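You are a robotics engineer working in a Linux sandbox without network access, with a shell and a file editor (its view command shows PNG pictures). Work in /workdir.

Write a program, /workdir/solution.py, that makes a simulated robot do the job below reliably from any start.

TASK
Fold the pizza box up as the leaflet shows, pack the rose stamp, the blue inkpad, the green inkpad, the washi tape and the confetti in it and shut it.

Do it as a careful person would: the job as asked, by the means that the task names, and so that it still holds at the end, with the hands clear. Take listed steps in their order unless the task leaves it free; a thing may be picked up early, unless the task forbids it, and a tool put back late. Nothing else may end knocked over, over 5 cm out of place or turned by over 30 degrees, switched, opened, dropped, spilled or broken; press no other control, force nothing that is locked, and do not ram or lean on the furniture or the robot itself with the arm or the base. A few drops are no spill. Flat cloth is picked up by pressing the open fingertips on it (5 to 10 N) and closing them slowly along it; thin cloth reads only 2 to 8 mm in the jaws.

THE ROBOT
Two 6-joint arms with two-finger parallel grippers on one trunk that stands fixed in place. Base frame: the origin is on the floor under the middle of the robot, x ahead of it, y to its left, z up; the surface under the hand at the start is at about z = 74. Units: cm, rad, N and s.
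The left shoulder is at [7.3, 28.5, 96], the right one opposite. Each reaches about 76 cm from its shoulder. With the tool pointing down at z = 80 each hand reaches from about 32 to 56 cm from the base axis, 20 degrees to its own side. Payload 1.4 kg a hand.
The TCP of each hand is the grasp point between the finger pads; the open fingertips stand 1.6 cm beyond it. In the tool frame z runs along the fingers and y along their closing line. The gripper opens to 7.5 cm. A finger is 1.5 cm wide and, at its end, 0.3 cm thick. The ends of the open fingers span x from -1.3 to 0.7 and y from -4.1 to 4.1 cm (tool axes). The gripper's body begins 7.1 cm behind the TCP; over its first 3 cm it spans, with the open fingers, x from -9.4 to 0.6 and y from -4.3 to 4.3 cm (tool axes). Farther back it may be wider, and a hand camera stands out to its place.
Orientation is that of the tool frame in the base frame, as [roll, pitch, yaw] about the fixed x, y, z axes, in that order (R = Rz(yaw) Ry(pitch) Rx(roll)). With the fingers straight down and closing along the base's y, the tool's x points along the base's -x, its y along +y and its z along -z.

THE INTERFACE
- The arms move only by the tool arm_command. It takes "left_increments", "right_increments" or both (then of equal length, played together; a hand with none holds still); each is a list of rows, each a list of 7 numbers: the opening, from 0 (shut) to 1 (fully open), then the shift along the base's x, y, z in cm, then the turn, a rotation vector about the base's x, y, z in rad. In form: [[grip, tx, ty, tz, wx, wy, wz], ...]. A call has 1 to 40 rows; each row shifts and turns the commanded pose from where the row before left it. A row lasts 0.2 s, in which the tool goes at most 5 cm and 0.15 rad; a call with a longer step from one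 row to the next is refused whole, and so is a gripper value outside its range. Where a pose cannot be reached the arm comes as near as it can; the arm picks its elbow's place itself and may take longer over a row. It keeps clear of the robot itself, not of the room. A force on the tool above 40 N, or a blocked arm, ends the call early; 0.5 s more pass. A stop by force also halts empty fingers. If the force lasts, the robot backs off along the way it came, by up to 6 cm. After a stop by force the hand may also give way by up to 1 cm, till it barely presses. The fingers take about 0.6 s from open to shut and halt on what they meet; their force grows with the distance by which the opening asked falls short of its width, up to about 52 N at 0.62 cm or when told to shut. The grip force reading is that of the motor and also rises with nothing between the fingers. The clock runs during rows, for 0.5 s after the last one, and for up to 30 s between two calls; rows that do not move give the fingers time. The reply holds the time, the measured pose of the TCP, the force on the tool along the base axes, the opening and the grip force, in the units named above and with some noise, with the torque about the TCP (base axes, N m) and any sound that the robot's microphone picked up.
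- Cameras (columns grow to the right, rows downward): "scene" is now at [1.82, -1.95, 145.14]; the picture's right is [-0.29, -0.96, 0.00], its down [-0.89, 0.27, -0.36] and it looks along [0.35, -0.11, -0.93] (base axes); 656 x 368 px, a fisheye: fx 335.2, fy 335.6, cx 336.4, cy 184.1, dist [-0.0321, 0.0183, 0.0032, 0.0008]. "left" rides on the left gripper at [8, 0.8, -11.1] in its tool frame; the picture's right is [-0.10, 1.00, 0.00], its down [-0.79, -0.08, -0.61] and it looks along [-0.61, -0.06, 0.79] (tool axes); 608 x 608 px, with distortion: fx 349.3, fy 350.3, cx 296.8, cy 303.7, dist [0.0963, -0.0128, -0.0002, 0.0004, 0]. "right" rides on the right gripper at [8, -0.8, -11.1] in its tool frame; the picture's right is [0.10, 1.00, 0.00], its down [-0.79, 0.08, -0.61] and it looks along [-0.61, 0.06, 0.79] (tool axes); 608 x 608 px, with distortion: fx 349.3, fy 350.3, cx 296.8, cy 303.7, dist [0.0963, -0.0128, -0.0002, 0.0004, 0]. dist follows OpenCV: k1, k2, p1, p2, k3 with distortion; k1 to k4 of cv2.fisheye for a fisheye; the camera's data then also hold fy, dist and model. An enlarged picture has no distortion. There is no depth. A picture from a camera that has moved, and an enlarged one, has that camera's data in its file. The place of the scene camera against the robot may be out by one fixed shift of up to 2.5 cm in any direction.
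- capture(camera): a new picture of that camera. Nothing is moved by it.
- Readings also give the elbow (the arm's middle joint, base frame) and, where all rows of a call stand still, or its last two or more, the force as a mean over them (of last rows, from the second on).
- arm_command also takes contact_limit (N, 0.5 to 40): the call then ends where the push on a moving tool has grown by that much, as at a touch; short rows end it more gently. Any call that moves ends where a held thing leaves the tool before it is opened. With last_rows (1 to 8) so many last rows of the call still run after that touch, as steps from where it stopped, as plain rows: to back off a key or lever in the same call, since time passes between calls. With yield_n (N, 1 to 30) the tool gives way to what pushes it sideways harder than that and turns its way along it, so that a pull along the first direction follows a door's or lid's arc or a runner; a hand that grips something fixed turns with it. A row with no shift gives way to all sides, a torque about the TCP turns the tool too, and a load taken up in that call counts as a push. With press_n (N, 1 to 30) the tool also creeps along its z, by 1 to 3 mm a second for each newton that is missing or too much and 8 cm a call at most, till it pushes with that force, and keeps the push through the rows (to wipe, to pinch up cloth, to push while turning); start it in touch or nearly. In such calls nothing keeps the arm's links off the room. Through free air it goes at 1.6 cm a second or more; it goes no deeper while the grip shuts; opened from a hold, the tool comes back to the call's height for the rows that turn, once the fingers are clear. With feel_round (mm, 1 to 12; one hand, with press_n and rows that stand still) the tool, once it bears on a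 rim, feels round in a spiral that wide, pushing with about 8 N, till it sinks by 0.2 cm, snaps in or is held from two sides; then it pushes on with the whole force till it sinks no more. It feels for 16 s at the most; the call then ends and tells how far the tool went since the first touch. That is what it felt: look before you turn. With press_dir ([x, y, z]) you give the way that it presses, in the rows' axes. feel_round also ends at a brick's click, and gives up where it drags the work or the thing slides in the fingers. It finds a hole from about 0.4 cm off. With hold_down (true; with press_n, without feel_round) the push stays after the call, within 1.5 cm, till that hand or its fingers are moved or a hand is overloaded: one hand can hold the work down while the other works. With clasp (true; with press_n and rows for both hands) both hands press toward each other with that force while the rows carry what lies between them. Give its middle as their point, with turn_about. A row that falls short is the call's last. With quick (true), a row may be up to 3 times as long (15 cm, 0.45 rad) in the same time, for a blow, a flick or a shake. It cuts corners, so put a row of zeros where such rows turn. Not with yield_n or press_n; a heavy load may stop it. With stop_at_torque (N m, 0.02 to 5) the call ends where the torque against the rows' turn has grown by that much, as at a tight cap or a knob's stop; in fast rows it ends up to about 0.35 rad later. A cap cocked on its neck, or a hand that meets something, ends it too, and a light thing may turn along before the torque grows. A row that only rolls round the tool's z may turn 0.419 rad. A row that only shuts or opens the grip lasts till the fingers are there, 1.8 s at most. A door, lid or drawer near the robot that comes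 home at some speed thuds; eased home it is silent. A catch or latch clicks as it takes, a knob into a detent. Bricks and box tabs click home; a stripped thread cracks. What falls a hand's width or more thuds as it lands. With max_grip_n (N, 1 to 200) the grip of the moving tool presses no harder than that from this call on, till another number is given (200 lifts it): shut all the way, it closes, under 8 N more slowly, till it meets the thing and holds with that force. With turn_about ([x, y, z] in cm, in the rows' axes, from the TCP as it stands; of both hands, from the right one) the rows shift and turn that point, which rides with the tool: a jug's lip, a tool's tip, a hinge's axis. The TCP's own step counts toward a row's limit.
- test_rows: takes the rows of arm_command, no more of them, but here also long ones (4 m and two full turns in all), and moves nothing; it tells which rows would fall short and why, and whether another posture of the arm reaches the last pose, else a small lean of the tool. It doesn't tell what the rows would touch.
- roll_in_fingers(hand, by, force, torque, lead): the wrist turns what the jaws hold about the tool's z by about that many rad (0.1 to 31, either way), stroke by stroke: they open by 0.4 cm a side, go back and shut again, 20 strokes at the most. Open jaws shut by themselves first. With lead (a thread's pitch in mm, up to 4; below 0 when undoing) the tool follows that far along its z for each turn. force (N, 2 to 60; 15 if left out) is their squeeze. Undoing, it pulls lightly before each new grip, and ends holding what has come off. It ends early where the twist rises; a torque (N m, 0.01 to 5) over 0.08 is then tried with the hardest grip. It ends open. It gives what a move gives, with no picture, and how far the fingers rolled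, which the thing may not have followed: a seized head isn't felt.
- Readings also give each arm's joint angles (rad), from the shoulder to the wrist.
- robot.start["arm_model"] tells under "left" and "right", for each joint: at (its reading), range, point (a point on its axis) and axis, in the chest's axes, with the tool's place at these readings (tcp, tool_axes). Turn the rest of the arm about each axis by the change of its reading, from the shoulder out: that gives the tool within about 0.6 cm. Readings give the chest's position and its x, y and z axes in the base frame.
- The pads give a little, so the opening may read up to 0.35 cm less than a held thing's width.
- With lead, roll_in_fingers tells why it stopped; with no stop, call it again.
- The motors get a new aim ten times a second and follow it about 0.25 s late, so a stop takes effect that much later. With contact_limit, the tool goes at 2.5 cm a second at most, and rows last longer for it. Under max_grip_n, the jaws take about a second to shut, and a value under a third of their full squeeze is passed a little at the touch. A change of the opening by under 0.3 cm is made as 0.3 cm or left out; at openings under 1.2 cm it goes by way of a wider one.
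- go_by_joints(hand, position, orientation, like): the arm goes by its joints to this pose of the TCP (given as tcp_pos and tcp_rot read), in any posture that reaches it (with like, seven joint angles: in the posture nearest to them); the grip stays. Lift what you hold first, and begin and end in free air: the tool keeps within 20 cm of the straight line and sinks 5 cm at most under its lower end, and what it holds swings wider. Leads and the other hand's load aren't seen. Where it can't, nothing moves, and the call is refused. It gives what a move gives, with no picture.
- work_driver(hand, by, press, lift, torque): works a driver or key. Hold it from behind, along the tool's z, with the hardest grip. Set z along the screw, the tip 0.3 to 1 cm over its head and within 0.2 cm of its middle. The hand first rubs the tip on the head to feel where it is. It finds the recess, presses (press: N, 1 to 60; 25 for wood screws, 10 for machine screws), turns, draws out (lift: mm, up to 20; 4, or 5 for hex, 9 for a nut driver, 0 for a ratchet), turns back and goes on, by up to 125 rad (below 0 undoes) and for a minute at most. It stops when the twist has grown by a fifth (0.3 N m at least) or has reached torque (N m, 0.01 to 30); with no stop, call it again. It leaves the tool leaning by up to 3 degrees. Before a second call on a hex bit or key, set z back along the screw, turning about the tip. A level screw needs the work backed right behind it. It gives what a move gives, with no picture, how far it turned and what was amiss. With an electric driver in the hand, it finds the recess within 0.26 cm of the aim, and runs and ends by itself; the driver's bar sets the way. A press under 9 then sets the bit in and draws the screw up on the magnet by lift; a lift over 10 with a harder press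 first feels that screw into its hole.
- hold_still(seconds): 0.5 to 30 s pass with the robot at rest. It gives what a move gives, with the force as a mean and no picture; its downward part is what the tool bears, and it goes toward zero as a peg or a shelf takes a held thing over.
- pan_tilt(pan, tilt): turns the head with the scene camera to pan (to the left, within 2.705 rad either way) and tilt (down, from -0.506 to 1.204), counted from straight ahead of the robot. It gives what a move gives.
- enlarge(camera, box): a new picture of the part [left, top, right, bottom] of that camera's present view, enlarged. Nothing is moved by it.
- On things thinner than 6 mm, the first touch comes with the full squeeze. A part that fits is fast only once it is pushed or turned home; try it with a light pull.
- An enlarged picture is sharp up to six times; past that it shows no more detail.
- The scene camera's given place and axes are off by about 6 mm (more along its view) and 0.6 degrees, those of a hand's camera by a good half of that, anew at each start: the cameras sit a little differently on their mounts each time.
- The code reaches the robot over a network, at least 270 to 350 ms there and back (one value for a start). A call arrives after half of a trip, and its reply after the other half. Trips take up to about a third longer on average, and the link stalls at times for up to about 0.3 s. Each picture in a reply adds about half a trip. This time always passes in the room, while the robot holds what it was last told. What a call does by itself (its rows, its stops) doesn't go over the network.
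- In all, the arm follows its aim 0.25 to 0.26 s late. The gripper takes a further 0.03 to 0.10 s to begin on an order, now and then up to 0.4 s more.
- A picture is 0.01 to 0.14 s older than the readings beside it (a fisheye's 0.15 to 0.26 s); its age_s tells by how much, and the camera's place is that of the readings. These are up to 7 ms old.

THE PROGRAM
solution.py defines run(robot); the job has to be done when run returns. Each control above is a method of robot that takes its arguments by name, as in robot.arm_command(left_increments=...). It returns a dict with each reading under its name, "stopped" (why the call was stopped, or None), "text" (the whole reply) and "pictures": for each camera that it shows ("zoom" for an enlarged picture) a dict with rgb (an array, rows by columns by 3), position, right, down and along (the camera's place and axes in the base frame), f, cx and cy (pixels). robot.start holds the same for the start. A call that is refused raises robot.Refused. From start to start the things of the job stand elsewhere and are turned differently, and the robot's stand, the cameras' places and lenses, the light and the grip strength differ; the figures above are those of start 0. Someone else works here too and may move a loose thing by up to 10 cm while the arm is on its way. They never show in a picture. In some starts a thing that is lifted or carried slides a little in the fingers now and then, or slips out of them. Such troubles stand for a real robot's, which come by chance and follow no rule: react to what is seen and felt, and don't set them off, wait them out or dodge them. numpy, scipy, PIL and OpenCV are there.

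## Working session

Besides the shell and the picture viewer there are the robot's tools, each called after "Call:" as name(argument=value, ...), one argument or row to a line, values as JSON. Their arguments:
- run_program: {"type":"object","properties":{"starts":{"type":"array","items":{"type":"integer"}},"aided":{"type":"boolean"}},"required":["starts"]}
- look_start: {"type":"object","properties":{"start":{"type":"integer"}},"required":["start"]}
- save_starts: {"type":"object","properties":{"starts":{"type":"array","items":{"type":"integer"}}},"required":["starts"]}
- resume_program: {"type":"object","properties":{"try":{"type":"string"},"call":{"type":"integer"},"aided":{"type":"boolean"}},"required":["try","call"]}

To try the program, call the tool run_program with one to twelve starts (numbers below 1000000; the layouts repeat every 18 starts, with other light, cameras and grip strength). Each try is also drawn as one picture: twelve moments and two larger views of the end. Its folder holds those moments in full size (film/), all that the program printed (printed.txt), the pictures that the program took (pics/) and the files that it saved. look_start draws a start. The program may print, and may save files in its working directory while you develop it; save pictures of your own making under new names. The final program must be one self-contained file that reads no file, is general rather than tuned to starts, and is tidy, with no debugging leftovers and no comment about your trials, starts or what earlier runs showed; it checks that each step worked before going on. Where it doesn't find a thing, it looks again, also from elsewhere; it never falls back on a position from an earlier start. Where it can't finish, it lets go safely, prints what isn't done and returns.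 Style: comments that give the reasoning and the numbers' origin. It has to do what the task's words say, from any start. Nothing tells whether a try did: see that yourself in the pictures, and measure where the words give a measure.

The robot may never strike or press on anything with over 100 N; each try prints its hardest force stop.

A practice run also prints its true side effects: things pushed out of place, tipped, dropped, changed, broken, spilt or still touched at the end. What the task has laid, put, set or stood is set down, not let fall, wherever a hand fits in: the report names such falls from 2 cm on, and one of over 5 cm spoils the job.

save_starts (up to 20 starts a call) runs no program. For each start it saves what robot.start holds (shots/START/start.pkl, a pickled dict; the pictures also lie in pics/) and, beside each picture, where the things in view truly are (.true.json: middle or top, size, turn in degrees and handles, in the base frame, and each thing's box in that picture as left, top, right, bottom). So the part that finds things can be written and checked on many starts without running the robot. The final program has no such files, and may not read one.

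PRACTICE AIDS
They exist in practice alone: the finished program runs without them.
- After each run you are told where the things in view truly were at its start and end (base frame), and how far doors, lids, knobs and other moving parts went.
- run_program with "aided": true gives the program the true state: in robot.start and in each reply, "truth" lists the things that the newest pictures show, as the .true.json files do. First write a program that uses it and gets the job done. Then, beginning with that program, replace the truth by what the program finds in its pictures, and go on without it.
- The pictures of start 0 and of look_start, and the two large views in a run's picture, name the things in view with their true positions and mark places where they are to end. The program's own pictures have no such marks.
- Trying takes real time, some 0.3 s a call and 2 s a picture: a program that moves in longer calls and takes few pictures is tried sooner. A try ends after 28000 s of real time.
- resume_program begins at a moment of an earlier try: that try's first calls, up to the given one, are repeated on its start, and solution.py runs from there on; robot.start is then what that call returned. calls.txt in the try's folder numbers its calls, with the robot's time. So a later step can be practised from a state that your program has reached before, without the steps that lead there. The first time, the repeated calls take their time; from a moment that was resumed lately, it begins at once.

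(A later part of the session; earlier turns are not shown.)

View /workdir/w/m0.png

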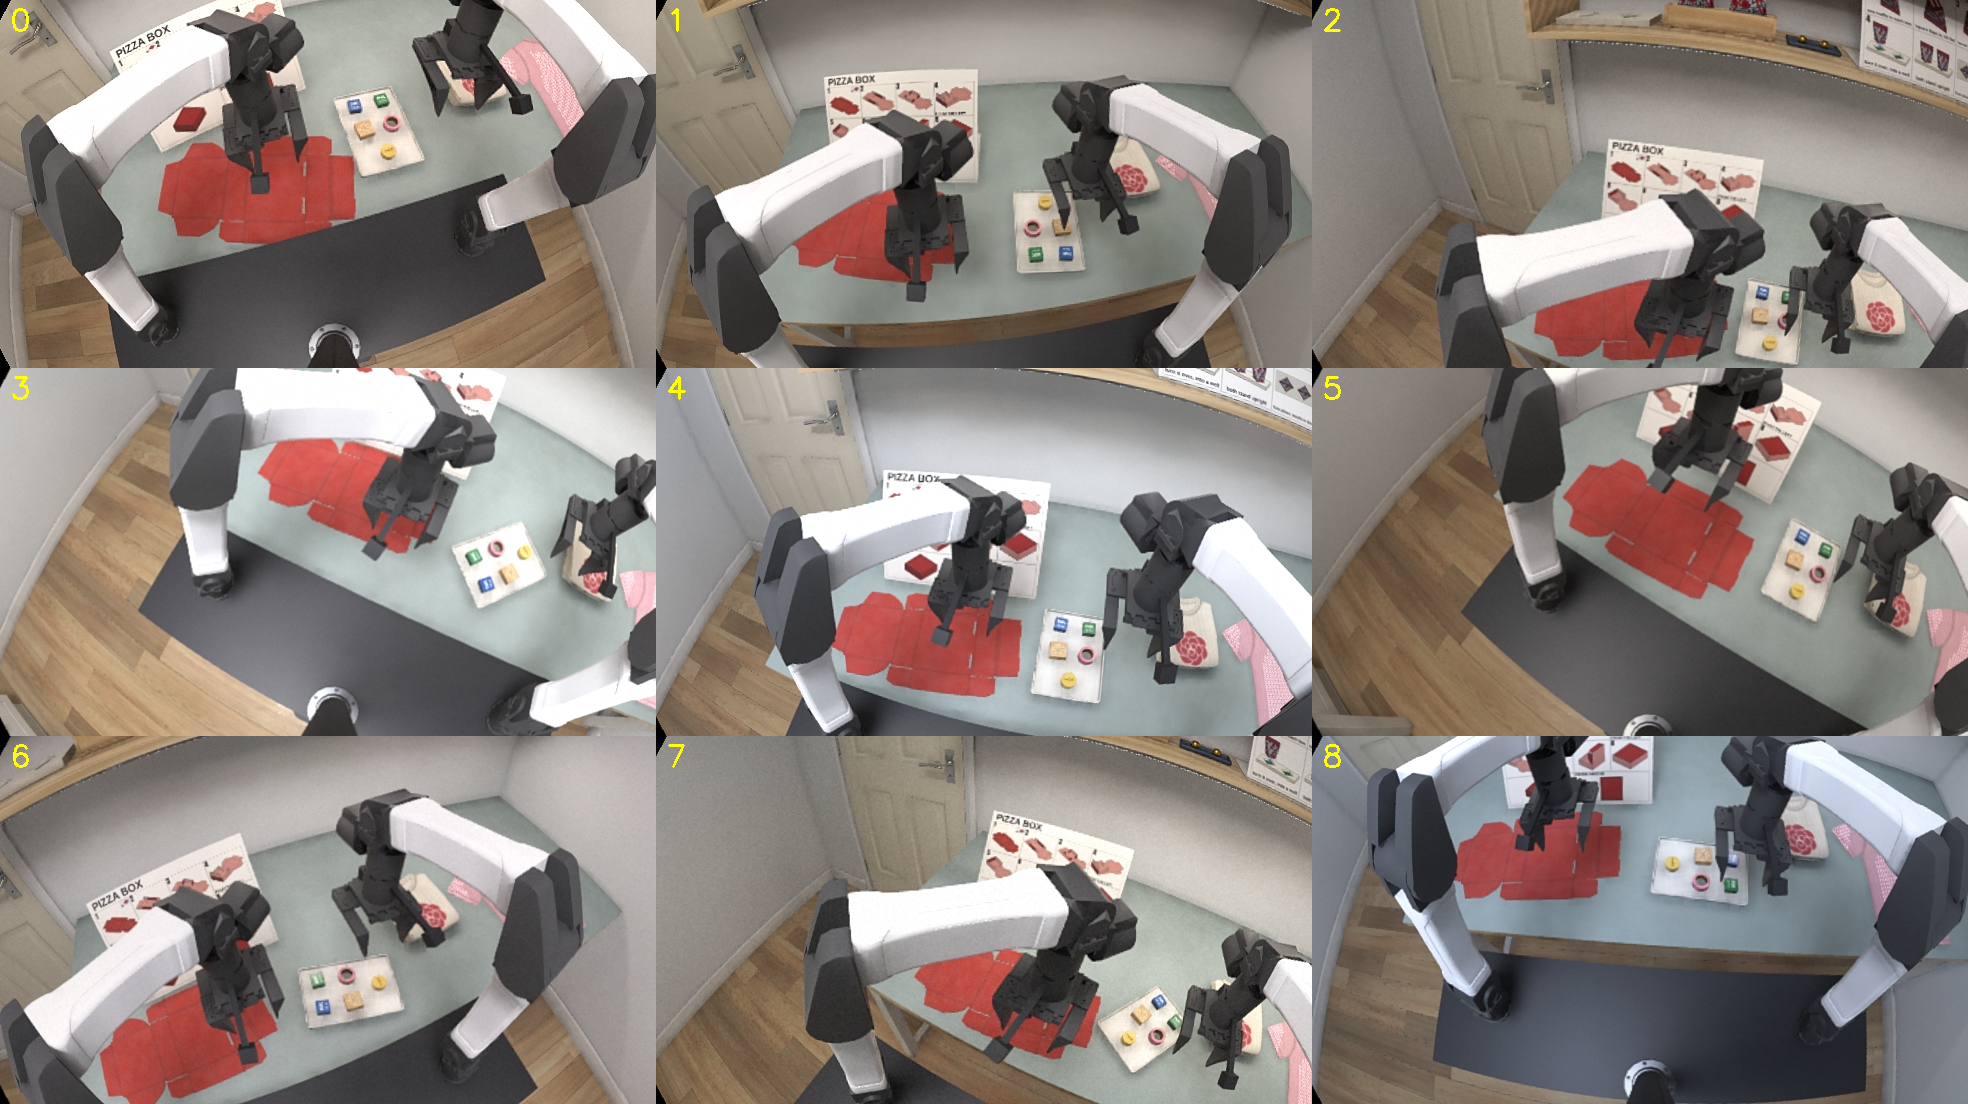

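View /workdir/w/m1.png

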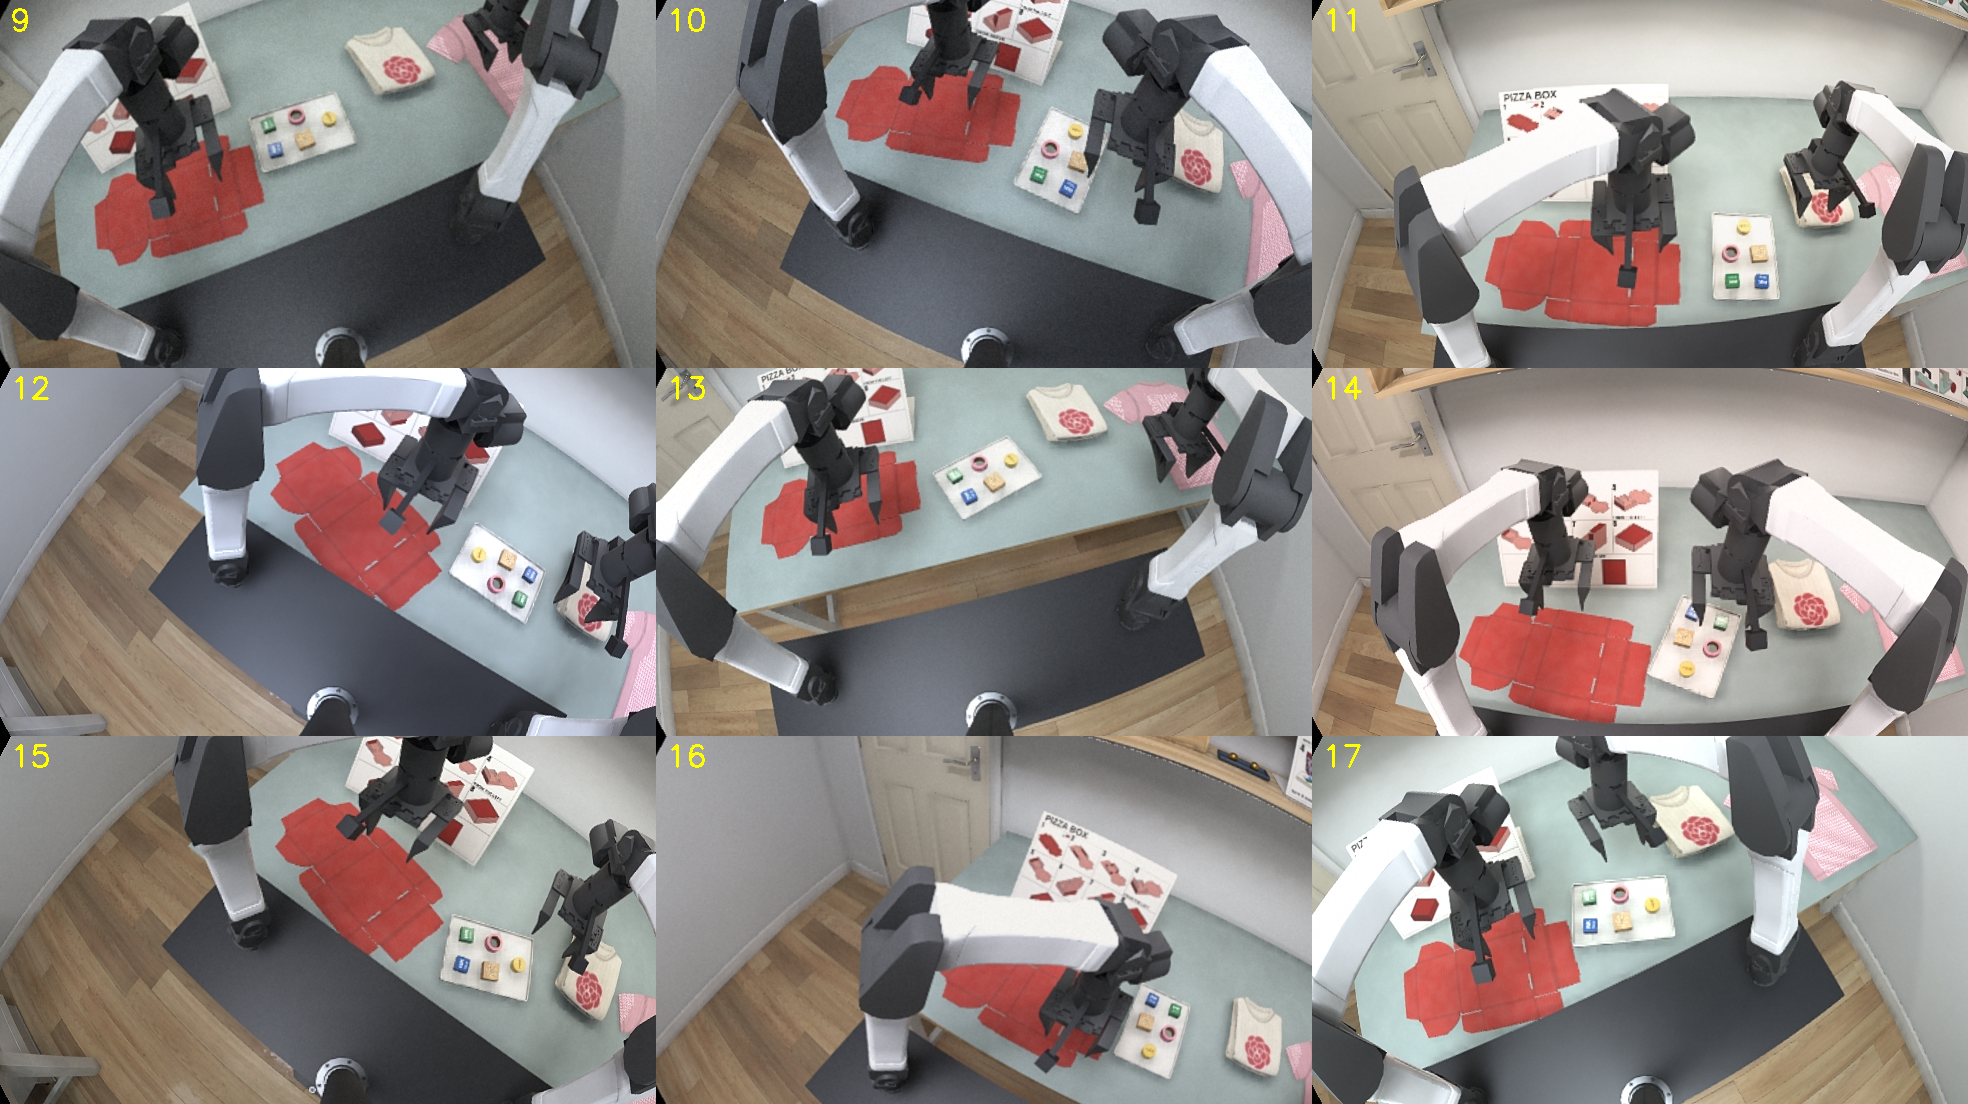

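```bash
cd /workdir && python3 -c "
import json,pickle
names=set()
for i in range(18):
    T={}
    for c in ['scene','left','right']:
        for t in json.load(open(f'shots/{i}/pics/000_{c}.true.json'))['things']:
            T[t['name']]=t; names.add(t['name'])
    d=pickle.load(open(f'shots/{i}/start.pkl','rb'))
    b=T.get('pizza box')
    print(i,b and (b['centre'],b['size'],b['yaw']), [ (n[:4],T[n]['centre'][:2],T[n]['yaw']) for n in ['rose stamp','blue inkpad','green inkpad','washi tape','confetti'] if n in T], d['left_tcp_pos'],d['right_tcp_pos'],d['chest position'])
print(names)
for i in [14,5,12]:
    T={}
    for c in ['scene','left','right']:
        for t in json.load(open(f'shots/{i}/pics/000_{c}.true.json'))['things']:
            T[t['name']]=t
    for t in T.values(): print(t)
    print()
"
```

```text
0 ([31.7, 3.2, 74.1], [16.2, 14.1, 0.2], -16.0) [('rose', [39.5, -20.6], -85.0), ('blue', [46.7, -20.4], -94.0), ('gree', [46.7, -27.6], -86.0), ('wash', [39.5, -27.7], -90.0), ('conf', [32.3, -24.0], -90.0)] [27.43, 1.36, 95.27] [25.23, -30.18, 102.32] [-0.0, 0.01, 96.01]
1 ([47.9, 20.4, 74.1], [16.2, 14.1, 0.2], -9.0) [('rose', [43.2, -22.5], 89.0), ('blue', [36.1, -21.9], 80.0), ('gree', [36.8, -14.7], 87.0), ('wash', [44.0, -15.4], 84.0), ('conf', [50.8, -19.9], 84.0)] [26.9, 5.64, 95.28] [33.59, -20.83, 95.19] [0.01, 0.0, 96.01]
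2 ([45.4, 16.0, 74.1], [16.2, 14.1, 0.2], 22.0) [('rose', [49.9, -10.6], -85.0), ('blue', [57.1, -10.4], -94.0), ('gree', [57.1, -17.6], -87.0), ('wash', [49.9, -17.7], -90.0), ('conf', [42.7, -13.9], -90.0)] [26.48, 7.24, 99.53] [36.24, -15.75, 95.21] [-0.0, 0.01, 96.0]
3 ([44.4, 13.5, 74.1], [16.2, 14.1, 0.2], 3.0) [('rose', [38.9, -25.3], 50.0), ('blue', [33.7, -20.4], 42.0), ('gree', [38.7, -15.3], 49.0), ('wash', [43.9, -20.3], 45.0), ('conf', [46.4, -28.0], 45.0)] [26.67, 4.53, 95.25] [36.72, -30.0, 95.22] [-0.01, -0.0, 96.02]
4 ([36.7, 21.1, 74.1], [16.2, 14.1, 0.2], 8.0) [('rose', [39.5, -5.6], -85.0), ('blue', [46.7, -5.4], -94.0), ('gree', [46.7, -12.6], -86.0), ('wash', [39.5, -12.7], -90.0), ('conf', [32.3, -9.0], -90.0)] [30.86, 12.66, 95.24] [29.55, -14.96, 101.2] [0.01, -0.0, 95.99]
5 ([37.0, 19.5, 74.1], [16.2, 14.1, 0.2], 3.0) [('rose', [45.7, -8.8], -82.0), ('blue', [52.9, -8.3], -91.0), ('gree', [53.2, -15.5], -84.0), ('wash', [46.0, -15.9], -87.0), ('conf', [38.7, -12.6], -87.0)] [29.78, 15.46, 101.48] [35.27, -17.75, 95.2] [-0.01, 0.01, 96.01]
6 ([38.0, 16.1, 74.1], [16.2, 14.1, 0.2], 6.0) [('rose', [31.5, -21.0], -8.0), ('blue', [32.9, -14.0], -16.0), ('gree', [39.9, -15.6], -9.0), ('wash', [38.4, -22.6], -13.0), ('conf', [33.2, -28.8], -13.0)] [27.37, 1.38, 95.29] [30.19, -25.4, 98.86] [0.02, 0.03, 96.01]
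7 ([46.5, 17.4, 74.1], [16.2, 14.1, 0.2], 5.0) [('rose', [54.4, -11.2], -120.0), ('blue', [60.4, -15.2], -129.0), ('gree', [56.2, -21.1], -122.0), ('wash', [50.3, -17.0], -125.0), ('conf', [46.5, -9.8], -125.0)] [25.52, 9.74, 100.79] [36.99, -19.71, 95.19] [-0.01, -0.02, 96.0]
8 ([46.4, 29.1, 74.1], [16.2, 14.1, 0.2], 5.0) [('rose', [46.9, -9.3], -179.0), ('blue', [46.6, -16.5], 173.0), ('gree', [39.4, -16.1], 180.0), ('wash', [39.8, -8.9], 176.0), ('conf', [43.9, -1.9], 176.0)] [35.13, 18.51, 95.26] [30.69, -13.31, 95.27] [-0.0, -0.01, 95.99]
9 ([39.2, 20.8, 74.1], [16.2, 14.1, 0.2], -5.0) [('rose', [40.3, -10.1], 1.0), ('blue', [40.6, -2.9], -7.0), ('gree', [47.7, -3.3], 0.0), ('wash', [47.4, -10.5], -4.0), ('conf', [43.2, -17.5], -4.0)] [25.88, 8.94, 101.53] [32.48, -52.76, 95.2] [-0.01, 0.01, 95.99]
10 ([42.7, 29.2, 74.1], [16.2, 14.1, 0.2], 10.0) [('rose', [39.7, -5.4], 89.0), ('blue', [32.5, -4.9], 81.0), ('gree', [33.2, 2.2], 88.0), ('wash', [40.4, 1.6], 84.0), ('conf', [47.2, -2.8], 84.0)] [33.23, 21.55, 95.18] [25.85, -8.54, 100.82] [-0.01, -0.03, 95.99]
11 ([33.0, 9.3, 74.1], [16.2, 14.1, 0.2], -5.0) [('rose', [34.0, -28.1], 88.0), ('blue', [26.8, -27.4], 79.0), ('gree', [27.7, -20.3], 86.0), ('wash', [34.9, -21.1], 83.0), ('conf', [41.6, -25.7], 83.0)] [27.34, 1.96, 98.23] [33.73, -35.33, 95.23] [-0.01, 0.0, 96.0]
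12 ([31.8, 14.5, 74.1], [16.2, 14.1, 0.2], -19.0) [('rose', [44.3, -18.0], -176.0), ('blue', [44.3, -25.2], 175.0), ('gree', [37.1, -25.1], -178.0), ('wash', [37.2, -17.9], 179.0), ('conf', [41.1, -10.8], 179.0)] [26.81, 6.14, 99.64] [29.42, -26.35, 99.09] [-0.01, -0.0, 95.99]
13 ([52.3, 23.0, 74.1], [16.2, 14.1, 0.2], -2.0) [('rose', [45.7, -13.5], 23.0), ('blue', [43.4, -6.7], 14.0), ('gree', [50.2, -4.6], 21.0), ('wash', [52.5, -11.4], 18.0), ('conf', [51.2, -19.4], 18.0)] [30.37, 14.2, 98.21] [26.62, -45.83, 97.19] [0.0, 0.01, 95.98]
14 ([32.3, 19.2, 74.1], [16.2, 14.1, 0.2], -8.0) [('rose', [38.6, -7.1], -108.0), ('blue', [45.4, -9.7], -117.0), ('gree', [42.5, -16.3], -109.0), ('wash', [35.9, -13.6], -113.0), ('conf', [30.7, -7.4], -113.0)] [35.75, 16.78, 95.25] [30.72, -12.04, 99.61] [0.01, -0.01, 95.99]
15 ([33.7, 20.4, 74.1], [16.2, 14.1, 0.2], -15.0) [('rose', [32.6, -13.9], 26.0), ('blue', [29.9, -7.2], 17.0), ('gree', [36.6, -4.6], 25.0), ('wash', [39.3, -11.3], 21.0), ('conf', [38.4, -19.4], 21.0)] [29.01, 16.79, 101.39] [35.81, -16.65, 95.22] [0.0, 0.02, 96.01]
16 ([42.8, 14.5, 74.1], [16.2, 14.1, 0.2], 0.0) [('rose', [49.5, -10.6], -85.0), ('blue', [56.7, -10.4], -94.0), ('gree', [56.7, -17.6], -86.0), ('wash', [49.5, -17.7], -90.0), ('conf', [42.3, -14.0], -90.0)] [26.72, 5.6, 95.29] [30.06, -55.63, 95.29] [-0.01, -0.01, 96.0]
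17 ([33.4, 18.1, 74.1], [16.2, 14.1, 0.2], -10.0) [('rose', [30.9, -12.0], -16.0), ('blue', [33.2, -5.2], -24.0), ('gree', [40.0, -7.8], -17.0), ('wash', [37.5, -14.5], -21.0), ('conf', [31.5, -20.0], -21.0)] [26.09, 7.82, 98.94] [36.05, -16.03, 95.21] [-0.01, 0.02, 95.99]
{'blue inkpad', 'confetti', 'pizza box back wall', 'pizza box left side', 'washi tape', 'pizza box left front ear', 'green inkpad', 'pizza box front wall', 'pizza box right side', 'pizza box', 'pizza box inner wall', 'pizza box right back ear', 'rose stamp', 'folded cream t-shirt', 'pizza box right front ear', 'pizza box inside', 'gift goods tray', 'pizza box wall top', 'pizza box left lid wing', 'pizza box left back ear'}
{'name': 'pizza box', 'centre': [32.3, 19.2, 74.1], 'size': [16.2, 14.1, 0.2], 'yaw': -8.0, 'tilt': 0, 'foot_top_z': [74.0, 74.2], 'box': [496, 25, 622, 241]}
{'name': 'rose stamp', 'centre': [38.6, -7.1, 75.4], 'size': [4.0, 4.0, 2.0], 'yaw': -108.0, 'tilt': 0, 'foot_top_z': [74.4, 76.4], 'box': [308, 193, 358, 245]}
{'name': 'pizza box inside', 'top': [32.4, 19.4, 74.2], 'size': [13.6, 10.6], 'yaw': -8.0}
{'name': 'blue inkpad', 'centre': [45.4, -9.7, 75.3], 'size': [3.2, 3.2, 1.9], 'yaw': -117.0, 'tilt': 0, 'foot_top_z': [74.4, 76.3], 'box': [287, 253, 323, 290]}
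{'name': 'green inkpad', 'centre': [42.5, -16.3, 75.3], 'size': [3.2, 3.2, 1.9], 'yaw': -109.0, 'tilt': 0, 'foot_top_z': [74.4, 76.3], 'box': [229, 230, 265, 268]}
{'name': 'washi tape', 'centre': [35.9, -13.6, 75.3], 'size': [4.2, 4.2, 1.8], 'yaw': -113.0, 'tilt': 0, 'foot_top_z': [74.4, 76.2], 'box': [249, 167, 291, 215]}
{'name': 'confetti', 'centre': [30.7, -7.4, 75.4], 'size': [3.6, 3.6, 2.0], 'yaw': -113.0, 'tilt': 0, 'foot_top_z': [74.4, 76.4], 'box': [318, 113, 359, 162]}
{'name': 'pizza box right side', 'centre': [42.9, 17.7, 74.1], 'moves': 'turns', 'axis': [-0.14, -0.99, 0.0], 'pivot': [40.4, 18.0, 74.1], 'now': -0.0, 'shut_open': [90.0, 0.0], 'box': [473, 220, 612, 278]}
{'name': 'pizza box front wall', 'centre': [30.9, 9.7, 74.1], 'moves': 'turns', 'axis': [-0.99, 0.14, 0.0], 'pivot': [31.3, 12.2, 74.1], 'now': -0.0, 'shut_open': [90.0, 0.0], 'box': [449, 7, 622, 224]}
{'name': 'pizza box right front ear', 'centre': [41.5, 8.1, 74.1], 'handles': [[40.8, 5.9, 74.1]], 'moves': 'turns', 'axis': [-0.99, 0.14, 0.0], 'pivot': [42.0, 11.0, 74.1], 'now': -0.0, 'shut_open': [90.0, 0.0], 'box': [429, 216, 497, 262]}
{'name': 'pizza box wall top', 'centre': [30.5, 6.8, 74.1], 'moves': 'turns', 'axis': [-0.99, 0.14, 0.0], 'pivot': [30.6, 7.1, 74.1], 'now': -0.0, 'shut_open': [90.0, 0.0], 'box': [447, 16, 554, 214]}
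{'name': 'pizza box back wall', 'centre': [33.7, 28.8, 74.1], 'moves': 'turns', 'axis': [0.99, -0.14, 0.0], 'pivot': [33.4, 26.2, 74.1], 'now': -0.0, 'shut_open': [90.0, 0.0]}
{'name': 'pizza box right back ear', 'centre': [44.3, 27.2, 74.1], 'handles': [[44.2, 29.4, 74.1]], 'moves': 'turns', 'axis': [0.99, -0.14, 0.0], 'pivot': [44.0, 24.4, 74.1], 'now': 0.0, 'shut_open': [90.0, 0.0], 'box': [584, 246, 612, 281]}
{'name': 'pizza box inner wall', 'centre': [30.1, 4.0, 74.1], 'handles': [[29.9, 2.3, 74.1]], 'moves': 'turns', 'axis': [-0.99, 0.14, 0.0], 'pivot': [30.5, 6.6, 74.1], 'now': -0.0, 'shut_open': [90.0, 0.0], 'box': [403, 6, 548, 213]}
{'name': 'pizza box left side', 'centre': [21.7, 20.8, 74.1], 'moves': 'turns', 'axis': [0.14, 0.99, 0.0], 'pivot': [24.3, 20.4, 74.1], 'now': -0.0, 'shut_open': [90.0, 0.0]}
{'name': 'gift goods tray', 'centre': [37.3, -10.2, 74.6], 'size': [16.0, 23.0, 1.2], 'yaw': -113.0, 'tilt': 0, 'foot_top_z': [74.0, 75.2], 'box': [197, 31, 439, 305]}

{'name': 'pizza box', 'centre': [37.0, 19.5, 74.1], 'size': [16.2, 14.1, 0.2], 'yaw': 3.0, 'tilt': 0, 'foot_top_z': [74.0, 74.2], 'box': [582, 239, 612, 280]}
{'name': 'rose stamp', 'centre': [45.7, -8.8, 75.4], 'size': [4.0, 4.0, 2.0], 'yaw': -82.0, 'tilt': 0, 'foot_top_z': [74.4, 76.4], 'box': [352, 246, 399, 290]}
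{'name': 'pizza box inside', 'top': [37.0, 19.7, 74.2], 'size': [13.6, 10.6], 'yaw': 3.0}
{'name': 'blue inkpad', 'centre': [52.9, -8.3, 75.3], 'size': [3.2, 3.2, 1.9], 'yaw': -91.0, 'tilt': 0, 'foot_top_z': [74.4, 76.3], 'box': [347, 304, 380, 337]}
{'name': 'green inkpad', 'centre': [53.2, -15.5, 75.3], 'size': [3.2, 3.2, 1.9], 'yaw': -84.0, 'tilt': 0, 'foot_top_z': [74.4, 76.3], 'box': [287, 302, 315, 333]}
{'name': 'washi tape', 'centre': [46.0, -15.9, 75.3], 'size': [4.2, 4.2, 1.8], 'yaw': -87.0, 'tilt': 0, 'foot_top_z': [74.4, 76.2], 'box': [284, 241, 326, 286]}
{'name': 'confetti', 'centre': [38.7, -12.6, 75.4], 'size': [3.6, 3.6, 2.0], 'yaw': -87.0, 'tilt': 0, 'foot_top_z': [74.4, 76.4], 'box': [333, 174, 375, 220]}
{'name': 'gift goods tray', 'centre': [45.9, -12.2, 74.6], 'size': [16.0, 23.0, 1.2], 'yaw': -87.0, 'tilt': 0, 'foot_top_z': [74.0, 75.2], 'box': [263, 132, 458, 347]}
{'name': 'pizza box left side', 'centre': [26.3, 18.9, 74.1], 'moves': 'turns', 'axis': [-0.06, 1.0, 0.0], 'pivot': [28.9, 19.1, 74.1], 'now': -0.0, 'shut_open': [90.0, 0.0]}
{'name': 'pizza box left front ear', 'centre': [26.8, 9.2, 74.1], 'handles': [[28.0, 7.0, 74.1]], 'moves': 'turns', 'axis': [-1.0, -0.06, 0.0], 'pivot': [26.6, 12.1, 74.1], 'now': -0.0, 'shut_open': [90.0, 0.0]}
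{'name': 'pizza box front wall', 'centre': [37.5, 9.9, 74.1], 'moves': 'turns', 'axis': [-1.0, -0.06, 0.0], 'pivot': [37.4, 12.5, 74.1], 'now': -0.0, 'shut_open': [90.0, 0.0], 'box': [529, 135, 616, 279]}
{'name': 'pizza box wall top', 'centre': [37.7, 7.0, 74.1], 'moves': 'turns', 'axis': [-1.0, -0.06, 0.0], 'pivot': [37.7, 7.3, 74.1], 'now': -0.0, 'shut_open': [90.0, 0.0], 'box': [526, 122, 616, 275]}
{'name': 'pizza box left back ear', 'centre': [25.8, 28.5, 74.1], 'handles': [[26.7, 30.7, 74.1]], 'moves': 'turns', 'axis': [1.0, 0.06, 0.0], 'pivot': [25.8, 25.7, 74.1], 'now': 0.0, 'shut_open': [90.0, 0.0]}
{'name': 'pizza box inner wall', 'centre': [37.8, 4.2, 74.1], 'handles': [[37.9, 2.5, 74.1]], 'moves': 'turns', 'axis': [-1.0, -0.06, 0.0], 'pivot': [37.7, 6.7, 74.1], 'now': -0.0, 'shut_open': [90.0, 0.0], 'box': [477, 95, 618, 275]}
{'name': 'pizza box back wall', 'centre': [36.4, 29.1, 74.1], 'moves': 'turns', 'axis': [1.0, 0.06, 0.0], 'pivot': [36.6, 26.6, 74.1], 'now': -0.0, 'shut_open': [90.0, 0.0]}
{'name': 'pizza box right side', 'centre': [47.7, 20.1, 74.1], 'moves': 'turns', 'axis': [0.06, -1.0, 0.0], 'pivot': [45.1, 20.0, 74.1], 'now': -0.0, 'shut_open': [90.0, 0.0], 'box': [558, 278, 611, 319]}

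{'name': 'pizza box', 'centre': [31.8, 14.5, 74.1], 'size': [16.2, 14.1, 0.2], 'yaw': -19.0, 'tilt': 0, 'foot_top_z': [74.0, 74.2], 'box': [570, 215, 612, 269]}
{'name': 'rose stamp', 'centre': [44.3, -18.0, 75.4], 'size': [4.0, 4.0, 2.0], 'yaw': -176.0, 'tilt': 0, 'foot_top_z': [74.4, 76.4], 'box': [332, 265, 371, 303]}
{'name': 'pizza box inside', 'top': [31.9, 14.6, 74.2], 'size': [13.6, 10.6], 'yaw': -19.0}
{'name': 'blue inkpad', 'centre': [44.3, -25.2, 75.3], 'size': [3.2, 3.2, 1.9], 'yaw': 175.0, 'tilt': 0, 'foot_top_z': [74.4, 76.3], 'box': [276, 260, 308, 294]}
{'name': 'green inkpad', 'centre': [37.1, -25.1, 75.3], 'size': [3.2, 3.2, 1.9], 'yaw': -178.0, 'tilt': 0, 'foot_top_z': [74.4, 76.3], 'box': [285, 202, 319, 239]}
{'name': 'washi tape', 'centre': [37.2, -17.9, 75.3], 'size': [4.2, 4.2, 1.8], 'yaw': 179.0, 'tilt': 0, 'foot_top_z': [74.4, 76.2], 'box': [347, 207, 389, 251]}
{'name': 'confetti', 'centre': [41.1, -10.8, 75.4], 'size': [3.6, 3.6, 2.0], 'yaw': 179.0, 'tilt': 0, 'foot_top_z': [74.4, 76.4], 'box': [402, 251, 438, 286]}
{'name': 'pizza box front wall', 'centre': [28.7, 5.3, 74.1], 'moves': 'turns', 'axis': [-0.95, 0.32, 0.0], 'pivot': [29.6, 7.8, 74.1], 'now': -0.0, 'shut_open': [90.0, 0.0], 'box': [533, 156, 615, 249]}
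{'name': 'pizza box wall top', 'centre': [27.8, 2.6, 74.1], 'moves': 'turns', 'axis': [-0.95, 0.32, 0.0], 'pivot': [27.9, 2.9, 74.1], 'now': -0.0, 'shut_open': [90.0, 0.0], 'box': [534, 148, 615, 228]}
{'name': 'pizza box inner wall', 'centre': [26.9, -0.1, 74.1], 'handles': [[26.3, -1.7, 74.1]], 'moves': 'turns', 'axis': [-0.95, 0.32, 0.0], 'pivot': [27.7, 2.3, 74.1], 'now': -0.0, 'shut_open': [90.0, 0.0], 'box': [499, 70, 619, 226]}
{'name': 'pizza box left front ear', 'centre': [18.6, 8.7, 74.1], 'handles': [[18.8, 6.2, 74.1]], 'moves': 'turns', 'axis': [-0.95, 0.32, 0.0], 'pivot': [19.5, 11.5, 74.1], 'now': -0.0, 'shut_open': [90.0, 0.0]}
{'name': 'pizza box left side', 'centre': [21.7, 17.9, 74.1], 'moves': 'turns', 'axis': [0.32, 0.95, 0.0], 'pivot': [24.1, 17.1, 74.1], 'now': -0.0, 'shut_open': [90.0, 0.0]}
{'name': 'pizza box right front ear', 'centre': [38.8, 1.8, 74.1], 'handles': [[37.7, -0.2, 74.1]], 'moves': 'turns', 'axis': [-0.95, 0.32, 0.0], 'pivot': [39.8, 4.6, 74.1], 'now': -0.0, 'shut_open': [90.0, 0.0], 'box': [500, 229, 571, 284]}
{'name': 'gift goods tray', 'centre': [40.9, -18.0, 74.6], 'size': [16.0, 23.0, 1.2], 'yaw': 179.0, 'tilt': 0, 'foot_top_z': [74.0, 75.2], 'box': [253, 166, 488, 316]}
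{'name': 'pizza box right side', 'centre': [42.0, 11.0, 74.1], 'moves': 'turns', 'axis': [-0.32, -0.95, 0.0], 'pivot': [39.5, 11.8, 74.1], 'now': -0.0, 'shut_open': [90.0, 0.0], 'box': [532, 249, 612, 321]}
{'name': 'pizza box back wall', 'centre': [34.9, 23.6, 74.1], 'moves': 'turns', 'axis': [0.95, -0.32, 0.0], 'pivot': [34.1, 21.1, 74.1], 'now': -0.0, 'shut_open': [90.0, 0.0]}
```

```bash
cd /workdir && cat > solution.py <<'EOF'
import numpy as np, cv2
def run(robot):
    s=robot.start
    def go(l,r):
        n=int(max(np.linalg.norm(l),np.linalg.norm(r))/4)+1
        return robot.arm_command(left_increments=[[1,*(np.array(l)/n),0,0,0]]*n,right_increments=[[1,*(np.array(r)/n),0,0,0]]*n)
    r=go(np.array([25,45,100])-s['left_tcp_pos'],np.array([25,-45,100])-s['right_tcp_pos'])
    print(r['text']); print(r['pictures'].keys())
    r=robot.pan_tilt(pan=0.2,tilt=0.9)
    print(r['text']); print(r['pictures'].keys())
    r=robot.capture(camera='scene')
    print(r['text']); print(r['pictures'].keys())
    for box in [[236,90,436,260],[236,90,336,175],[336,90,436,175],[236,175,336,260],[336,175,436,260],[200,200,480,368]]:
        r=robot.enlarge(camera='scene',box=box)
    print(r['text']); print({k:v for k,v in r['pictures']['zoom'].items() if k!='rgb'})
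    print(r['truth'])
EOF
```

```text
(no output)
```

Call:
run_program(
  starts=[0],
  aided=true,
)

```text
start 0: the program ran to its end; ended at 8 s after 9 calls; force stops 0; side effects: none; picture: runs/002_start0/film.png
truly, at the start (base frame, cm): pizza box middle [31.7, 3.2, 74.1], turned -16.0 degrees; rose stamp middle [39.5, -20.6, 75.4], turned -85.0 degrees; pizza box inside top [31.8, 3.3, 74.2], turned -16.0 degrees; blue inkpad middle [46.7, -20.4, 75.3], turned -94.0 degrees; green inkpad middle [46.7, -27.6, 75.3], turned -86.0 degrees; washi tape middle [39.5, -27.7, 75.3], turned -90.0 degrees; confetti middle [32.3, -24.0, 75.4], turned -90.0 degrees; pizza box front wall middle [29.0, -6.1, 74.1], turned to -0.0 degrees (shut 90.0, open 0.0); pizza box left side middle [21.4, 6.2, 74.1], turned to -0.0 degrees (shut 90.0, open 0.0); pizza box left front ear middle [18.8, -3.1, 74.1], turned to -0.0 degrees (shut 90.0, open 0.0); pizza box wall top middle [28.2, -8.8, 74.1], turned to -0.0 degrees (shut 90.0, open 0.0); pizza box inner wall middle [27.5, -11.5, 74.1], turned to -0.0 degrees (shut 90.0, open 0.0); pizza box back wall middle [34.4, 12.5, 74.1], turned to -0.0 degrees (shut 90.0, open 0.0); pizza box left back ear middle [24.1, 15.4, 74.1], turned to 0.0 degrees (shut 90.0, open 0.0); pizza box right side middle [42.0, 0.2, 74.1], turned to -0.0 degrees (shut 90.0, open 0.0); pizza box right front ear middle [39.3, -9.1, 74.1], turned to -0.0 degrees (shut 90.0, open 0.0)
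truly, at the end (base frame, cm): pizza box middle [31.7, 3.2, 74.1], turned -16.0 degrees; rose stamp middle [39.5, -20.6, 75.4], turned -85.0 degrees; pizza box inside top [31.8, 3.3, 74.2], turned -16.0 degrees; blue inkpad middle [46.7, -20.4, 75.3], turned -94.0 degrees; green inkpad middle [46.7, -27.6, 75.3], turned -86.0 degrees; washi tape middle [39.5, -27.7, 75.3], turned -90.0 degrees; confetti middle [32.3, -24.0, 75.4], turned -90.0 degrees; pizza box lid flap middle [39.4, 29.7, 74.1], turned to 0.0 degrees (shut 90.0, open 0.0); pizza box left lid wing middle [27.8, 24.3, 74.1], turned to 0.0 degrees (shut 90.0, open 0.0); gift goods tray middle [39.5, -24.0, 74.6], turned -90.0 degrees; folded cream t-shirt middle [51.2, -55.5, 77.1], turned -89.0 degrees; pizza box lid middle [37.0, 21.3, 74.1], turned to 0.0 degrees (shut 90.0, open 0.0); folded cream t-shirt middle [51.5, -55.0, 75.0], turned -91.0 degrees; pizza box left back ear middle [24.1, 15.4, 74.1], turned to 0.0 degrees (shut 90.0, open 0.0); pizza box inner wall middle [27.5, -11.5, 74.1], turned to -0.0 degrees (shut 90.0, open 0.0); pizza box right lid wing middle [46.4, 18.9, 74.1], turned to 0.0 degrees (shut 90.0, open 0.0)
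truly, parts that move: pizza box front wall turns from 90 (shut) to 0 (open) degrees: -0 at the start, -0 to -0 on the way, -0 at the end; pizza box left side turns from 90 (shut) to 0 (open) degrees: -0 at the start, -0 to -0 on the way, -0 at the end; pizza box left front ear turns from 90 (shut) to 0 (open) degrees: -0 at the start, -0 to -0 on the way, -0 at the end; pizza box wall top turns from 90 (shut) to 0 (open) degrees: -0 at the start, -0 to -0 on the way, -0 at the end; pizza box inner wall turns from 90 (shut) to 0 (open) degrees: -0 at the start, -0 to -0 on the way, -0 at the end; pizza box back wall turns from 90 (shut) to 0 (open) degrees: -0 at the start, -0 to -0 on the way, -0 at the end; pizza box left back ear turns from 90 (shut) to 0 (open) degrees: 0 at the start, 0 to 0 on the way, 0 at the end; pizza box right side turns from 90 (shut) to 0 (open) degrees: -0 at the start, -0 to -0 on the way, -0 at the end
'size': [16.2, 14.1, 0.2], 'yaw': -16.0, 'tilt': 0, 'foot_top_z': [74.0, 74.2]}, {'name': 'rose stamp', 'centre': [39.5, -20.6, 75.4], 'size': [4.0, 4.0, 2.0], 'yaw': -85.0, 'tilt': 0, 'foot_top_z': [74.4, 76.4]}, {'name': 'pizza box inside', 'top': [31.8, 3.3, 74.2], 'size': [13.6, 10.6], 'yaw': -16.0}, {'name': 'blue inkpad', 'centre': [46.7, -20.4, 75.3], 'size': [3.2, 3.2, 1.9], 'yaw': -94.0, 'tilt': 0, 'foot_top_z': [74.4, 76.3]}, {'name': 'green inkpad', 'centre': [46.7, -27.6, 75.3], 'size': [3.2, 3.2, 1.9], 'yaw': -86.0, 'tilt': 0, 'foot_top_z': [74.4, 76.3]}, {'name': 'washi tape', 'centre': [39.5, -27.7, 75.3], 'size': [4.2, 4.2, 1.8], 'yaw': -90.0, 'tilt': 0, 'foot_top_z': [74.4, 76.2]}, {'name': 'confetti', 'centre': [32.3, -24.0, 75.4], 'size': [3.6, 3.6, 2.0], 'yaw': -90.0, 'tilt': 0, 'foot_top_z': [74.4, 76.4]}, {'name': 'pizza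 box lid flap', 'centre': [39.4, 29.7, 74.1], 'handles': [[39.8, 31.1, 74.1]], 'moves': 'turns', 'axis': [0.96, -0.28, 0.0], 'pivot': [38.8, 27.6, 74.1], 'now': 0.0, 'shut_open': [90.0, 0.0]}, {'name': 'pizza box left lid wing', 'centre': [27.8, 24.3, 74.1], 'handles': [[26.5, 26.0, 74.1]], 'moves': 'turns', 'axis': [0.28, 0.96, 0.0], 'pivot': [29.6, 23.5, 74.1], 'now': 0.0, 'shut_open': [90.0, 0.0]}, {'name': 'gift goods tray', 'centre': [39.5, -24.0, 74.6], 'size': [16.0, 23.0, 1.2], 'yaw': -90.0, 'tilt': 0, 'foot_top_z': [74.0, 75.2]}, {'name': 'folded cream t-shirt', 'centre': [51.2, -55.5, 77.1], 'size': [18.9, 22.9, 2.1], 'yaw': -89.0, 'tilt': 0, 'foot_top_z': [75.8, 78.3]}, {'name': 'pizza box lid', 'centre': [37.0, 21.3, 74.1], 'moves': 'turns', 'axis': [0.96, -0.28, 0.0], 'pivot': [35.1, 14.9, 74.1], 'now': 0.0, 'shut_open': [90.0, 0.0]}, {'name': 'folded cream t-shirt', 'centre': [51.5, -55.0, 75.0], 'size': [18.9, 22.9, 2.1], 'yaw': -91.0, 'tilt': 0, 'foot_top_z': [73.8, 76.2]}, {'name': 'pizza box left back ear', 'centre': [24.1, 15.4, 74.1], 'handles': [[25.7, 17.2, 74.1]], 'moves': 'turns', 'axis': [0.96, -0.28, 0.0], 'pivot': [23.3, 12.7, 74.1], 'now': 0.0, 'shut_open': [90.0, 0.0]}, {'name': 'pizza box inner wall', 'centre': [27.5, -11.5, 74.1], 'handles': [[27.0, -13.2, 74.1]], 'moves': 'turns', 'axis': [-0.96, 0.28, 0.0], 'pivot': [28.2, -9.1, 74.1], 'now': -0.0, 'shut_open': [90.0, 0.0]}, {'name': 'pizza box right lid wing', 'centre': [46.4, 18.9, 74.1], 'handles': [[48.3, 19.6, 74.1]], 'moves': 'turns', 'axis': [-0.28, -0.96, 0.0], 'pivot': [44.4, 19.2, 74.1], 'now': 0.0, 'shut_open': [90.0, 0.0]}]
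```

```bash
cd /workdir && ls -R runs/002_start0; head -c 3500 runs/002_start0/printed.txt; cat runs/002_start0/calls.txt
```

```text
runs/002_start0:
calls.txt
film
film.png
pics
printed.txt
solution.py

runs/002_start0/film:
00_0s.png
01_0s.png
02_0s.png
03_5s.png
04_5s.png
05_5s.png
06_5s.png
07_5s.png
08_5s.png
09_8s.png
10_8s.png
11_8s.png

runs/002_start0/pics:
000_left.json
000_left.png
000_right.json
000_right.png
000_scene.json
000_scene.png
003_scene.json
003_scene.png
004_zoom.json
004_zoom.png
005_zoom.json
005_zoom.png
006_zoom.json
006_zoom.png
007_zoom.json
007_zoom.png
008_zoom.json
008_zoom.png
009_zoom.json
009_zoom.png
time: 3.0
left_tcp_pos: [25.08, 45.18, 100.03]
left_tcp_rot: [3.131, 0.012, 3.141]
left_contact_force: [-0.5, -0.1, 0.7]
left_torque: [0.04, -0.01, 0.08]
left_finger_gap: 7.51
left_finger_force: 0.2
left_joint angles: [-0.572, 0.016, 0.0, 1.728, 1.382, 1.573, -0.572]
left_elbow: [7.99, 31.32, 122.4]
right_tcp_pos: [24.67, -45.1, 99.99]
right_tcp_rot: [3.138, -0.007, -3.134]
right_contact_force: [-1.4, 1.7, -0.3]
right_torque: [0.01, 0.04, -0.02]
right_finger_gap: 7.51
right_finger_force: 0.1
right_joint angles: [-0.578, 0.021, 0.0, 1.726, 1.403, 1.571, -0.585]
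right_elbow: [8.1, -31.39, 122.39]
left joints allow a turn about the tool's z of: [1.396, -2.793]
right joints allow a turn about the tool's z of: [2.793, -1.396]
chest position: [-0.0, 0.01, 96.01]
chest axes: [[1.0, 0.0, 0.0], [0.0, 1.0, 0.0], [0.0, 0.0, 1.0]]
head pan, tilt: [-0.295, 1.201]
dict_keys([])
time: 4.6
left_tcp_pos: [25.1, 45.17, 100.03]
left_tcp_rot: [3.131, 0.012, 3.141]
left_contact_force: [0.0, -0.9, -1.2]
left_torque: [0.08, 0.03, 0.01]
left_finger_gap: 7.51
left_finger_force: 0.1
left_joint angles: [-0.572, 0.016, 0.0, 1.728, 1.382, 1.573, -0.572]
left_elbow: [7.99, 31.32, 122.4]
right_tcp_pos: [24.68, -45.1, 99.99]
right_tcp_rot: [3.138, -0.007, -3.136]
right_contact_force: [0.5, 0.2, -1.3]
right_torque: [-0.01, 0.07, 0.01]
right_finger_gap: 7.51
right_finger_force: 0.1
right_joint angles: [-0.578, 0.021, 0.0, 1.726, 1.401, 1.571, -0.585]
right_elbow: [8.1, -31.39, 122.39]
chest position: [-0.0, 0.01, 96.01]
chest axes: [[1.0, 0.0, 0.0], [0.0, 1.0, 0.0], [0.0, 0.0, 1.0]]
head pan, tilt: [0.199, 0.901]
dict_keys([])
taken
dict_keys(['scene'])
1.93 times; it has an f, cx and cy of its own
{'position': array([  4.69,   1.87, 147.59]), 'right': array([ 0.1973, -0.9803,  0.    ]), 'down': array([-0.7678, -0.1545, -0.6218]), 'along': array([ 0.6096,  0.1227, -0.7832]), 'f': 646.8, 'cx': 318.0, 'cy': 96.5, 'age_s': 0.246}
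[{'name': 'pizza box', 'centre': [31.7, 3.2, 74.1], 'size': [16.2, 14.1, 0.2], 'yaw': -16.0, 'tilt': 0, 'foot_top_z': [74.0, 74.2]}, {'name': 'rose stamp', 'centre': [39.5, -20.6, 75.4], 'size': [4.0, 4.0, 2.0], 'yaw': -85.0, 'tilt': 0, 'foot_top_z': [74.4, 76.4]}, {'name': 'pizza box inside', 'top': [31.8, 3.3, 74.2], 'size': [13.6, 10.6], 'yaw': -16.0}, {'name': 'blue inkpad', 'centre': [46.7, -20.4, 75.3], 'size': [3.2, 3.2, 1.9], 'yaw': -94.0, 'tilt': 0, 'foot_top_z': [74.4, 76.3]}, {'name': 'green inkpad', 'centre': [46.7, -27.6, 75.3], 'size': [3.2, 3.2, 1.9], 'yaw': -86.0, 'tilt': 0, 'foot_top_z': [74.4, 76.3]}, {'name': 'washi tape', 'centre': [39.5, -27.7, 75.3], 'size': [4.2, 4.2, 1.8], 'yaw': -90.0, 'tilt': 0, 'foot_top_z': [74.4, 76.2]}, {'name': 'confetti', 'centre': [32.3, -24.0, 75.4], 'size': [3.6, 3.6, 2.0], 'yaw': -90.0, 'tilt': 0, 'foot_top_z': [74.4, 76.4]}, {'name': 'pizza box lid flap', 'centre': [39.4, 29.7, 74.1], 'handles': [[39.8, 31.1, 74.1]], 'moves': 'turns', 'axis': [0.96, -0.28, 0.0], 'pivot': [38.8, 27.6, 74.1], 'now': 0.0, 'shut_open': [90.0, 0.0]}, {'name': 'pizza box left lid wing', 'centre': [27.8, 24.3, 74.1], 'handles': [[26.5, 26.0, 74.1]], 'moves': 'turns', 'axis': [0.28, 0.96, 0.0], 'pivot': [29.6, 23.5, 74.1], 'now': 0.0, 'shut_open': [90.0, 0.0]}, {'name': 'gift goods tray', 'centre': [39.5, -24.0, 74.6], 'size': [16.0, 23.0, 1.2], 'yaw': -90.0, 'tilt': 0, 'foot_top_z': [74.0, 75.2]}, {'name': 'folded cream t-shirt', 'centre': [51.2, -55.5, 77.1], 'size': [18.9, 22.9, 2.1], 'yaw': -89.0, 'tilt': 0, 'foot_1 3.0 s arm_command
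2 4.6 s pan_tilt
3 5.0 s capture
4 5.4 s enlarge
5 6.0 s enlarge
6 6.5 s enlarge
7 7.0 s enlarge
8 7.6 s enlarge
9 8.1 s enlarge
```

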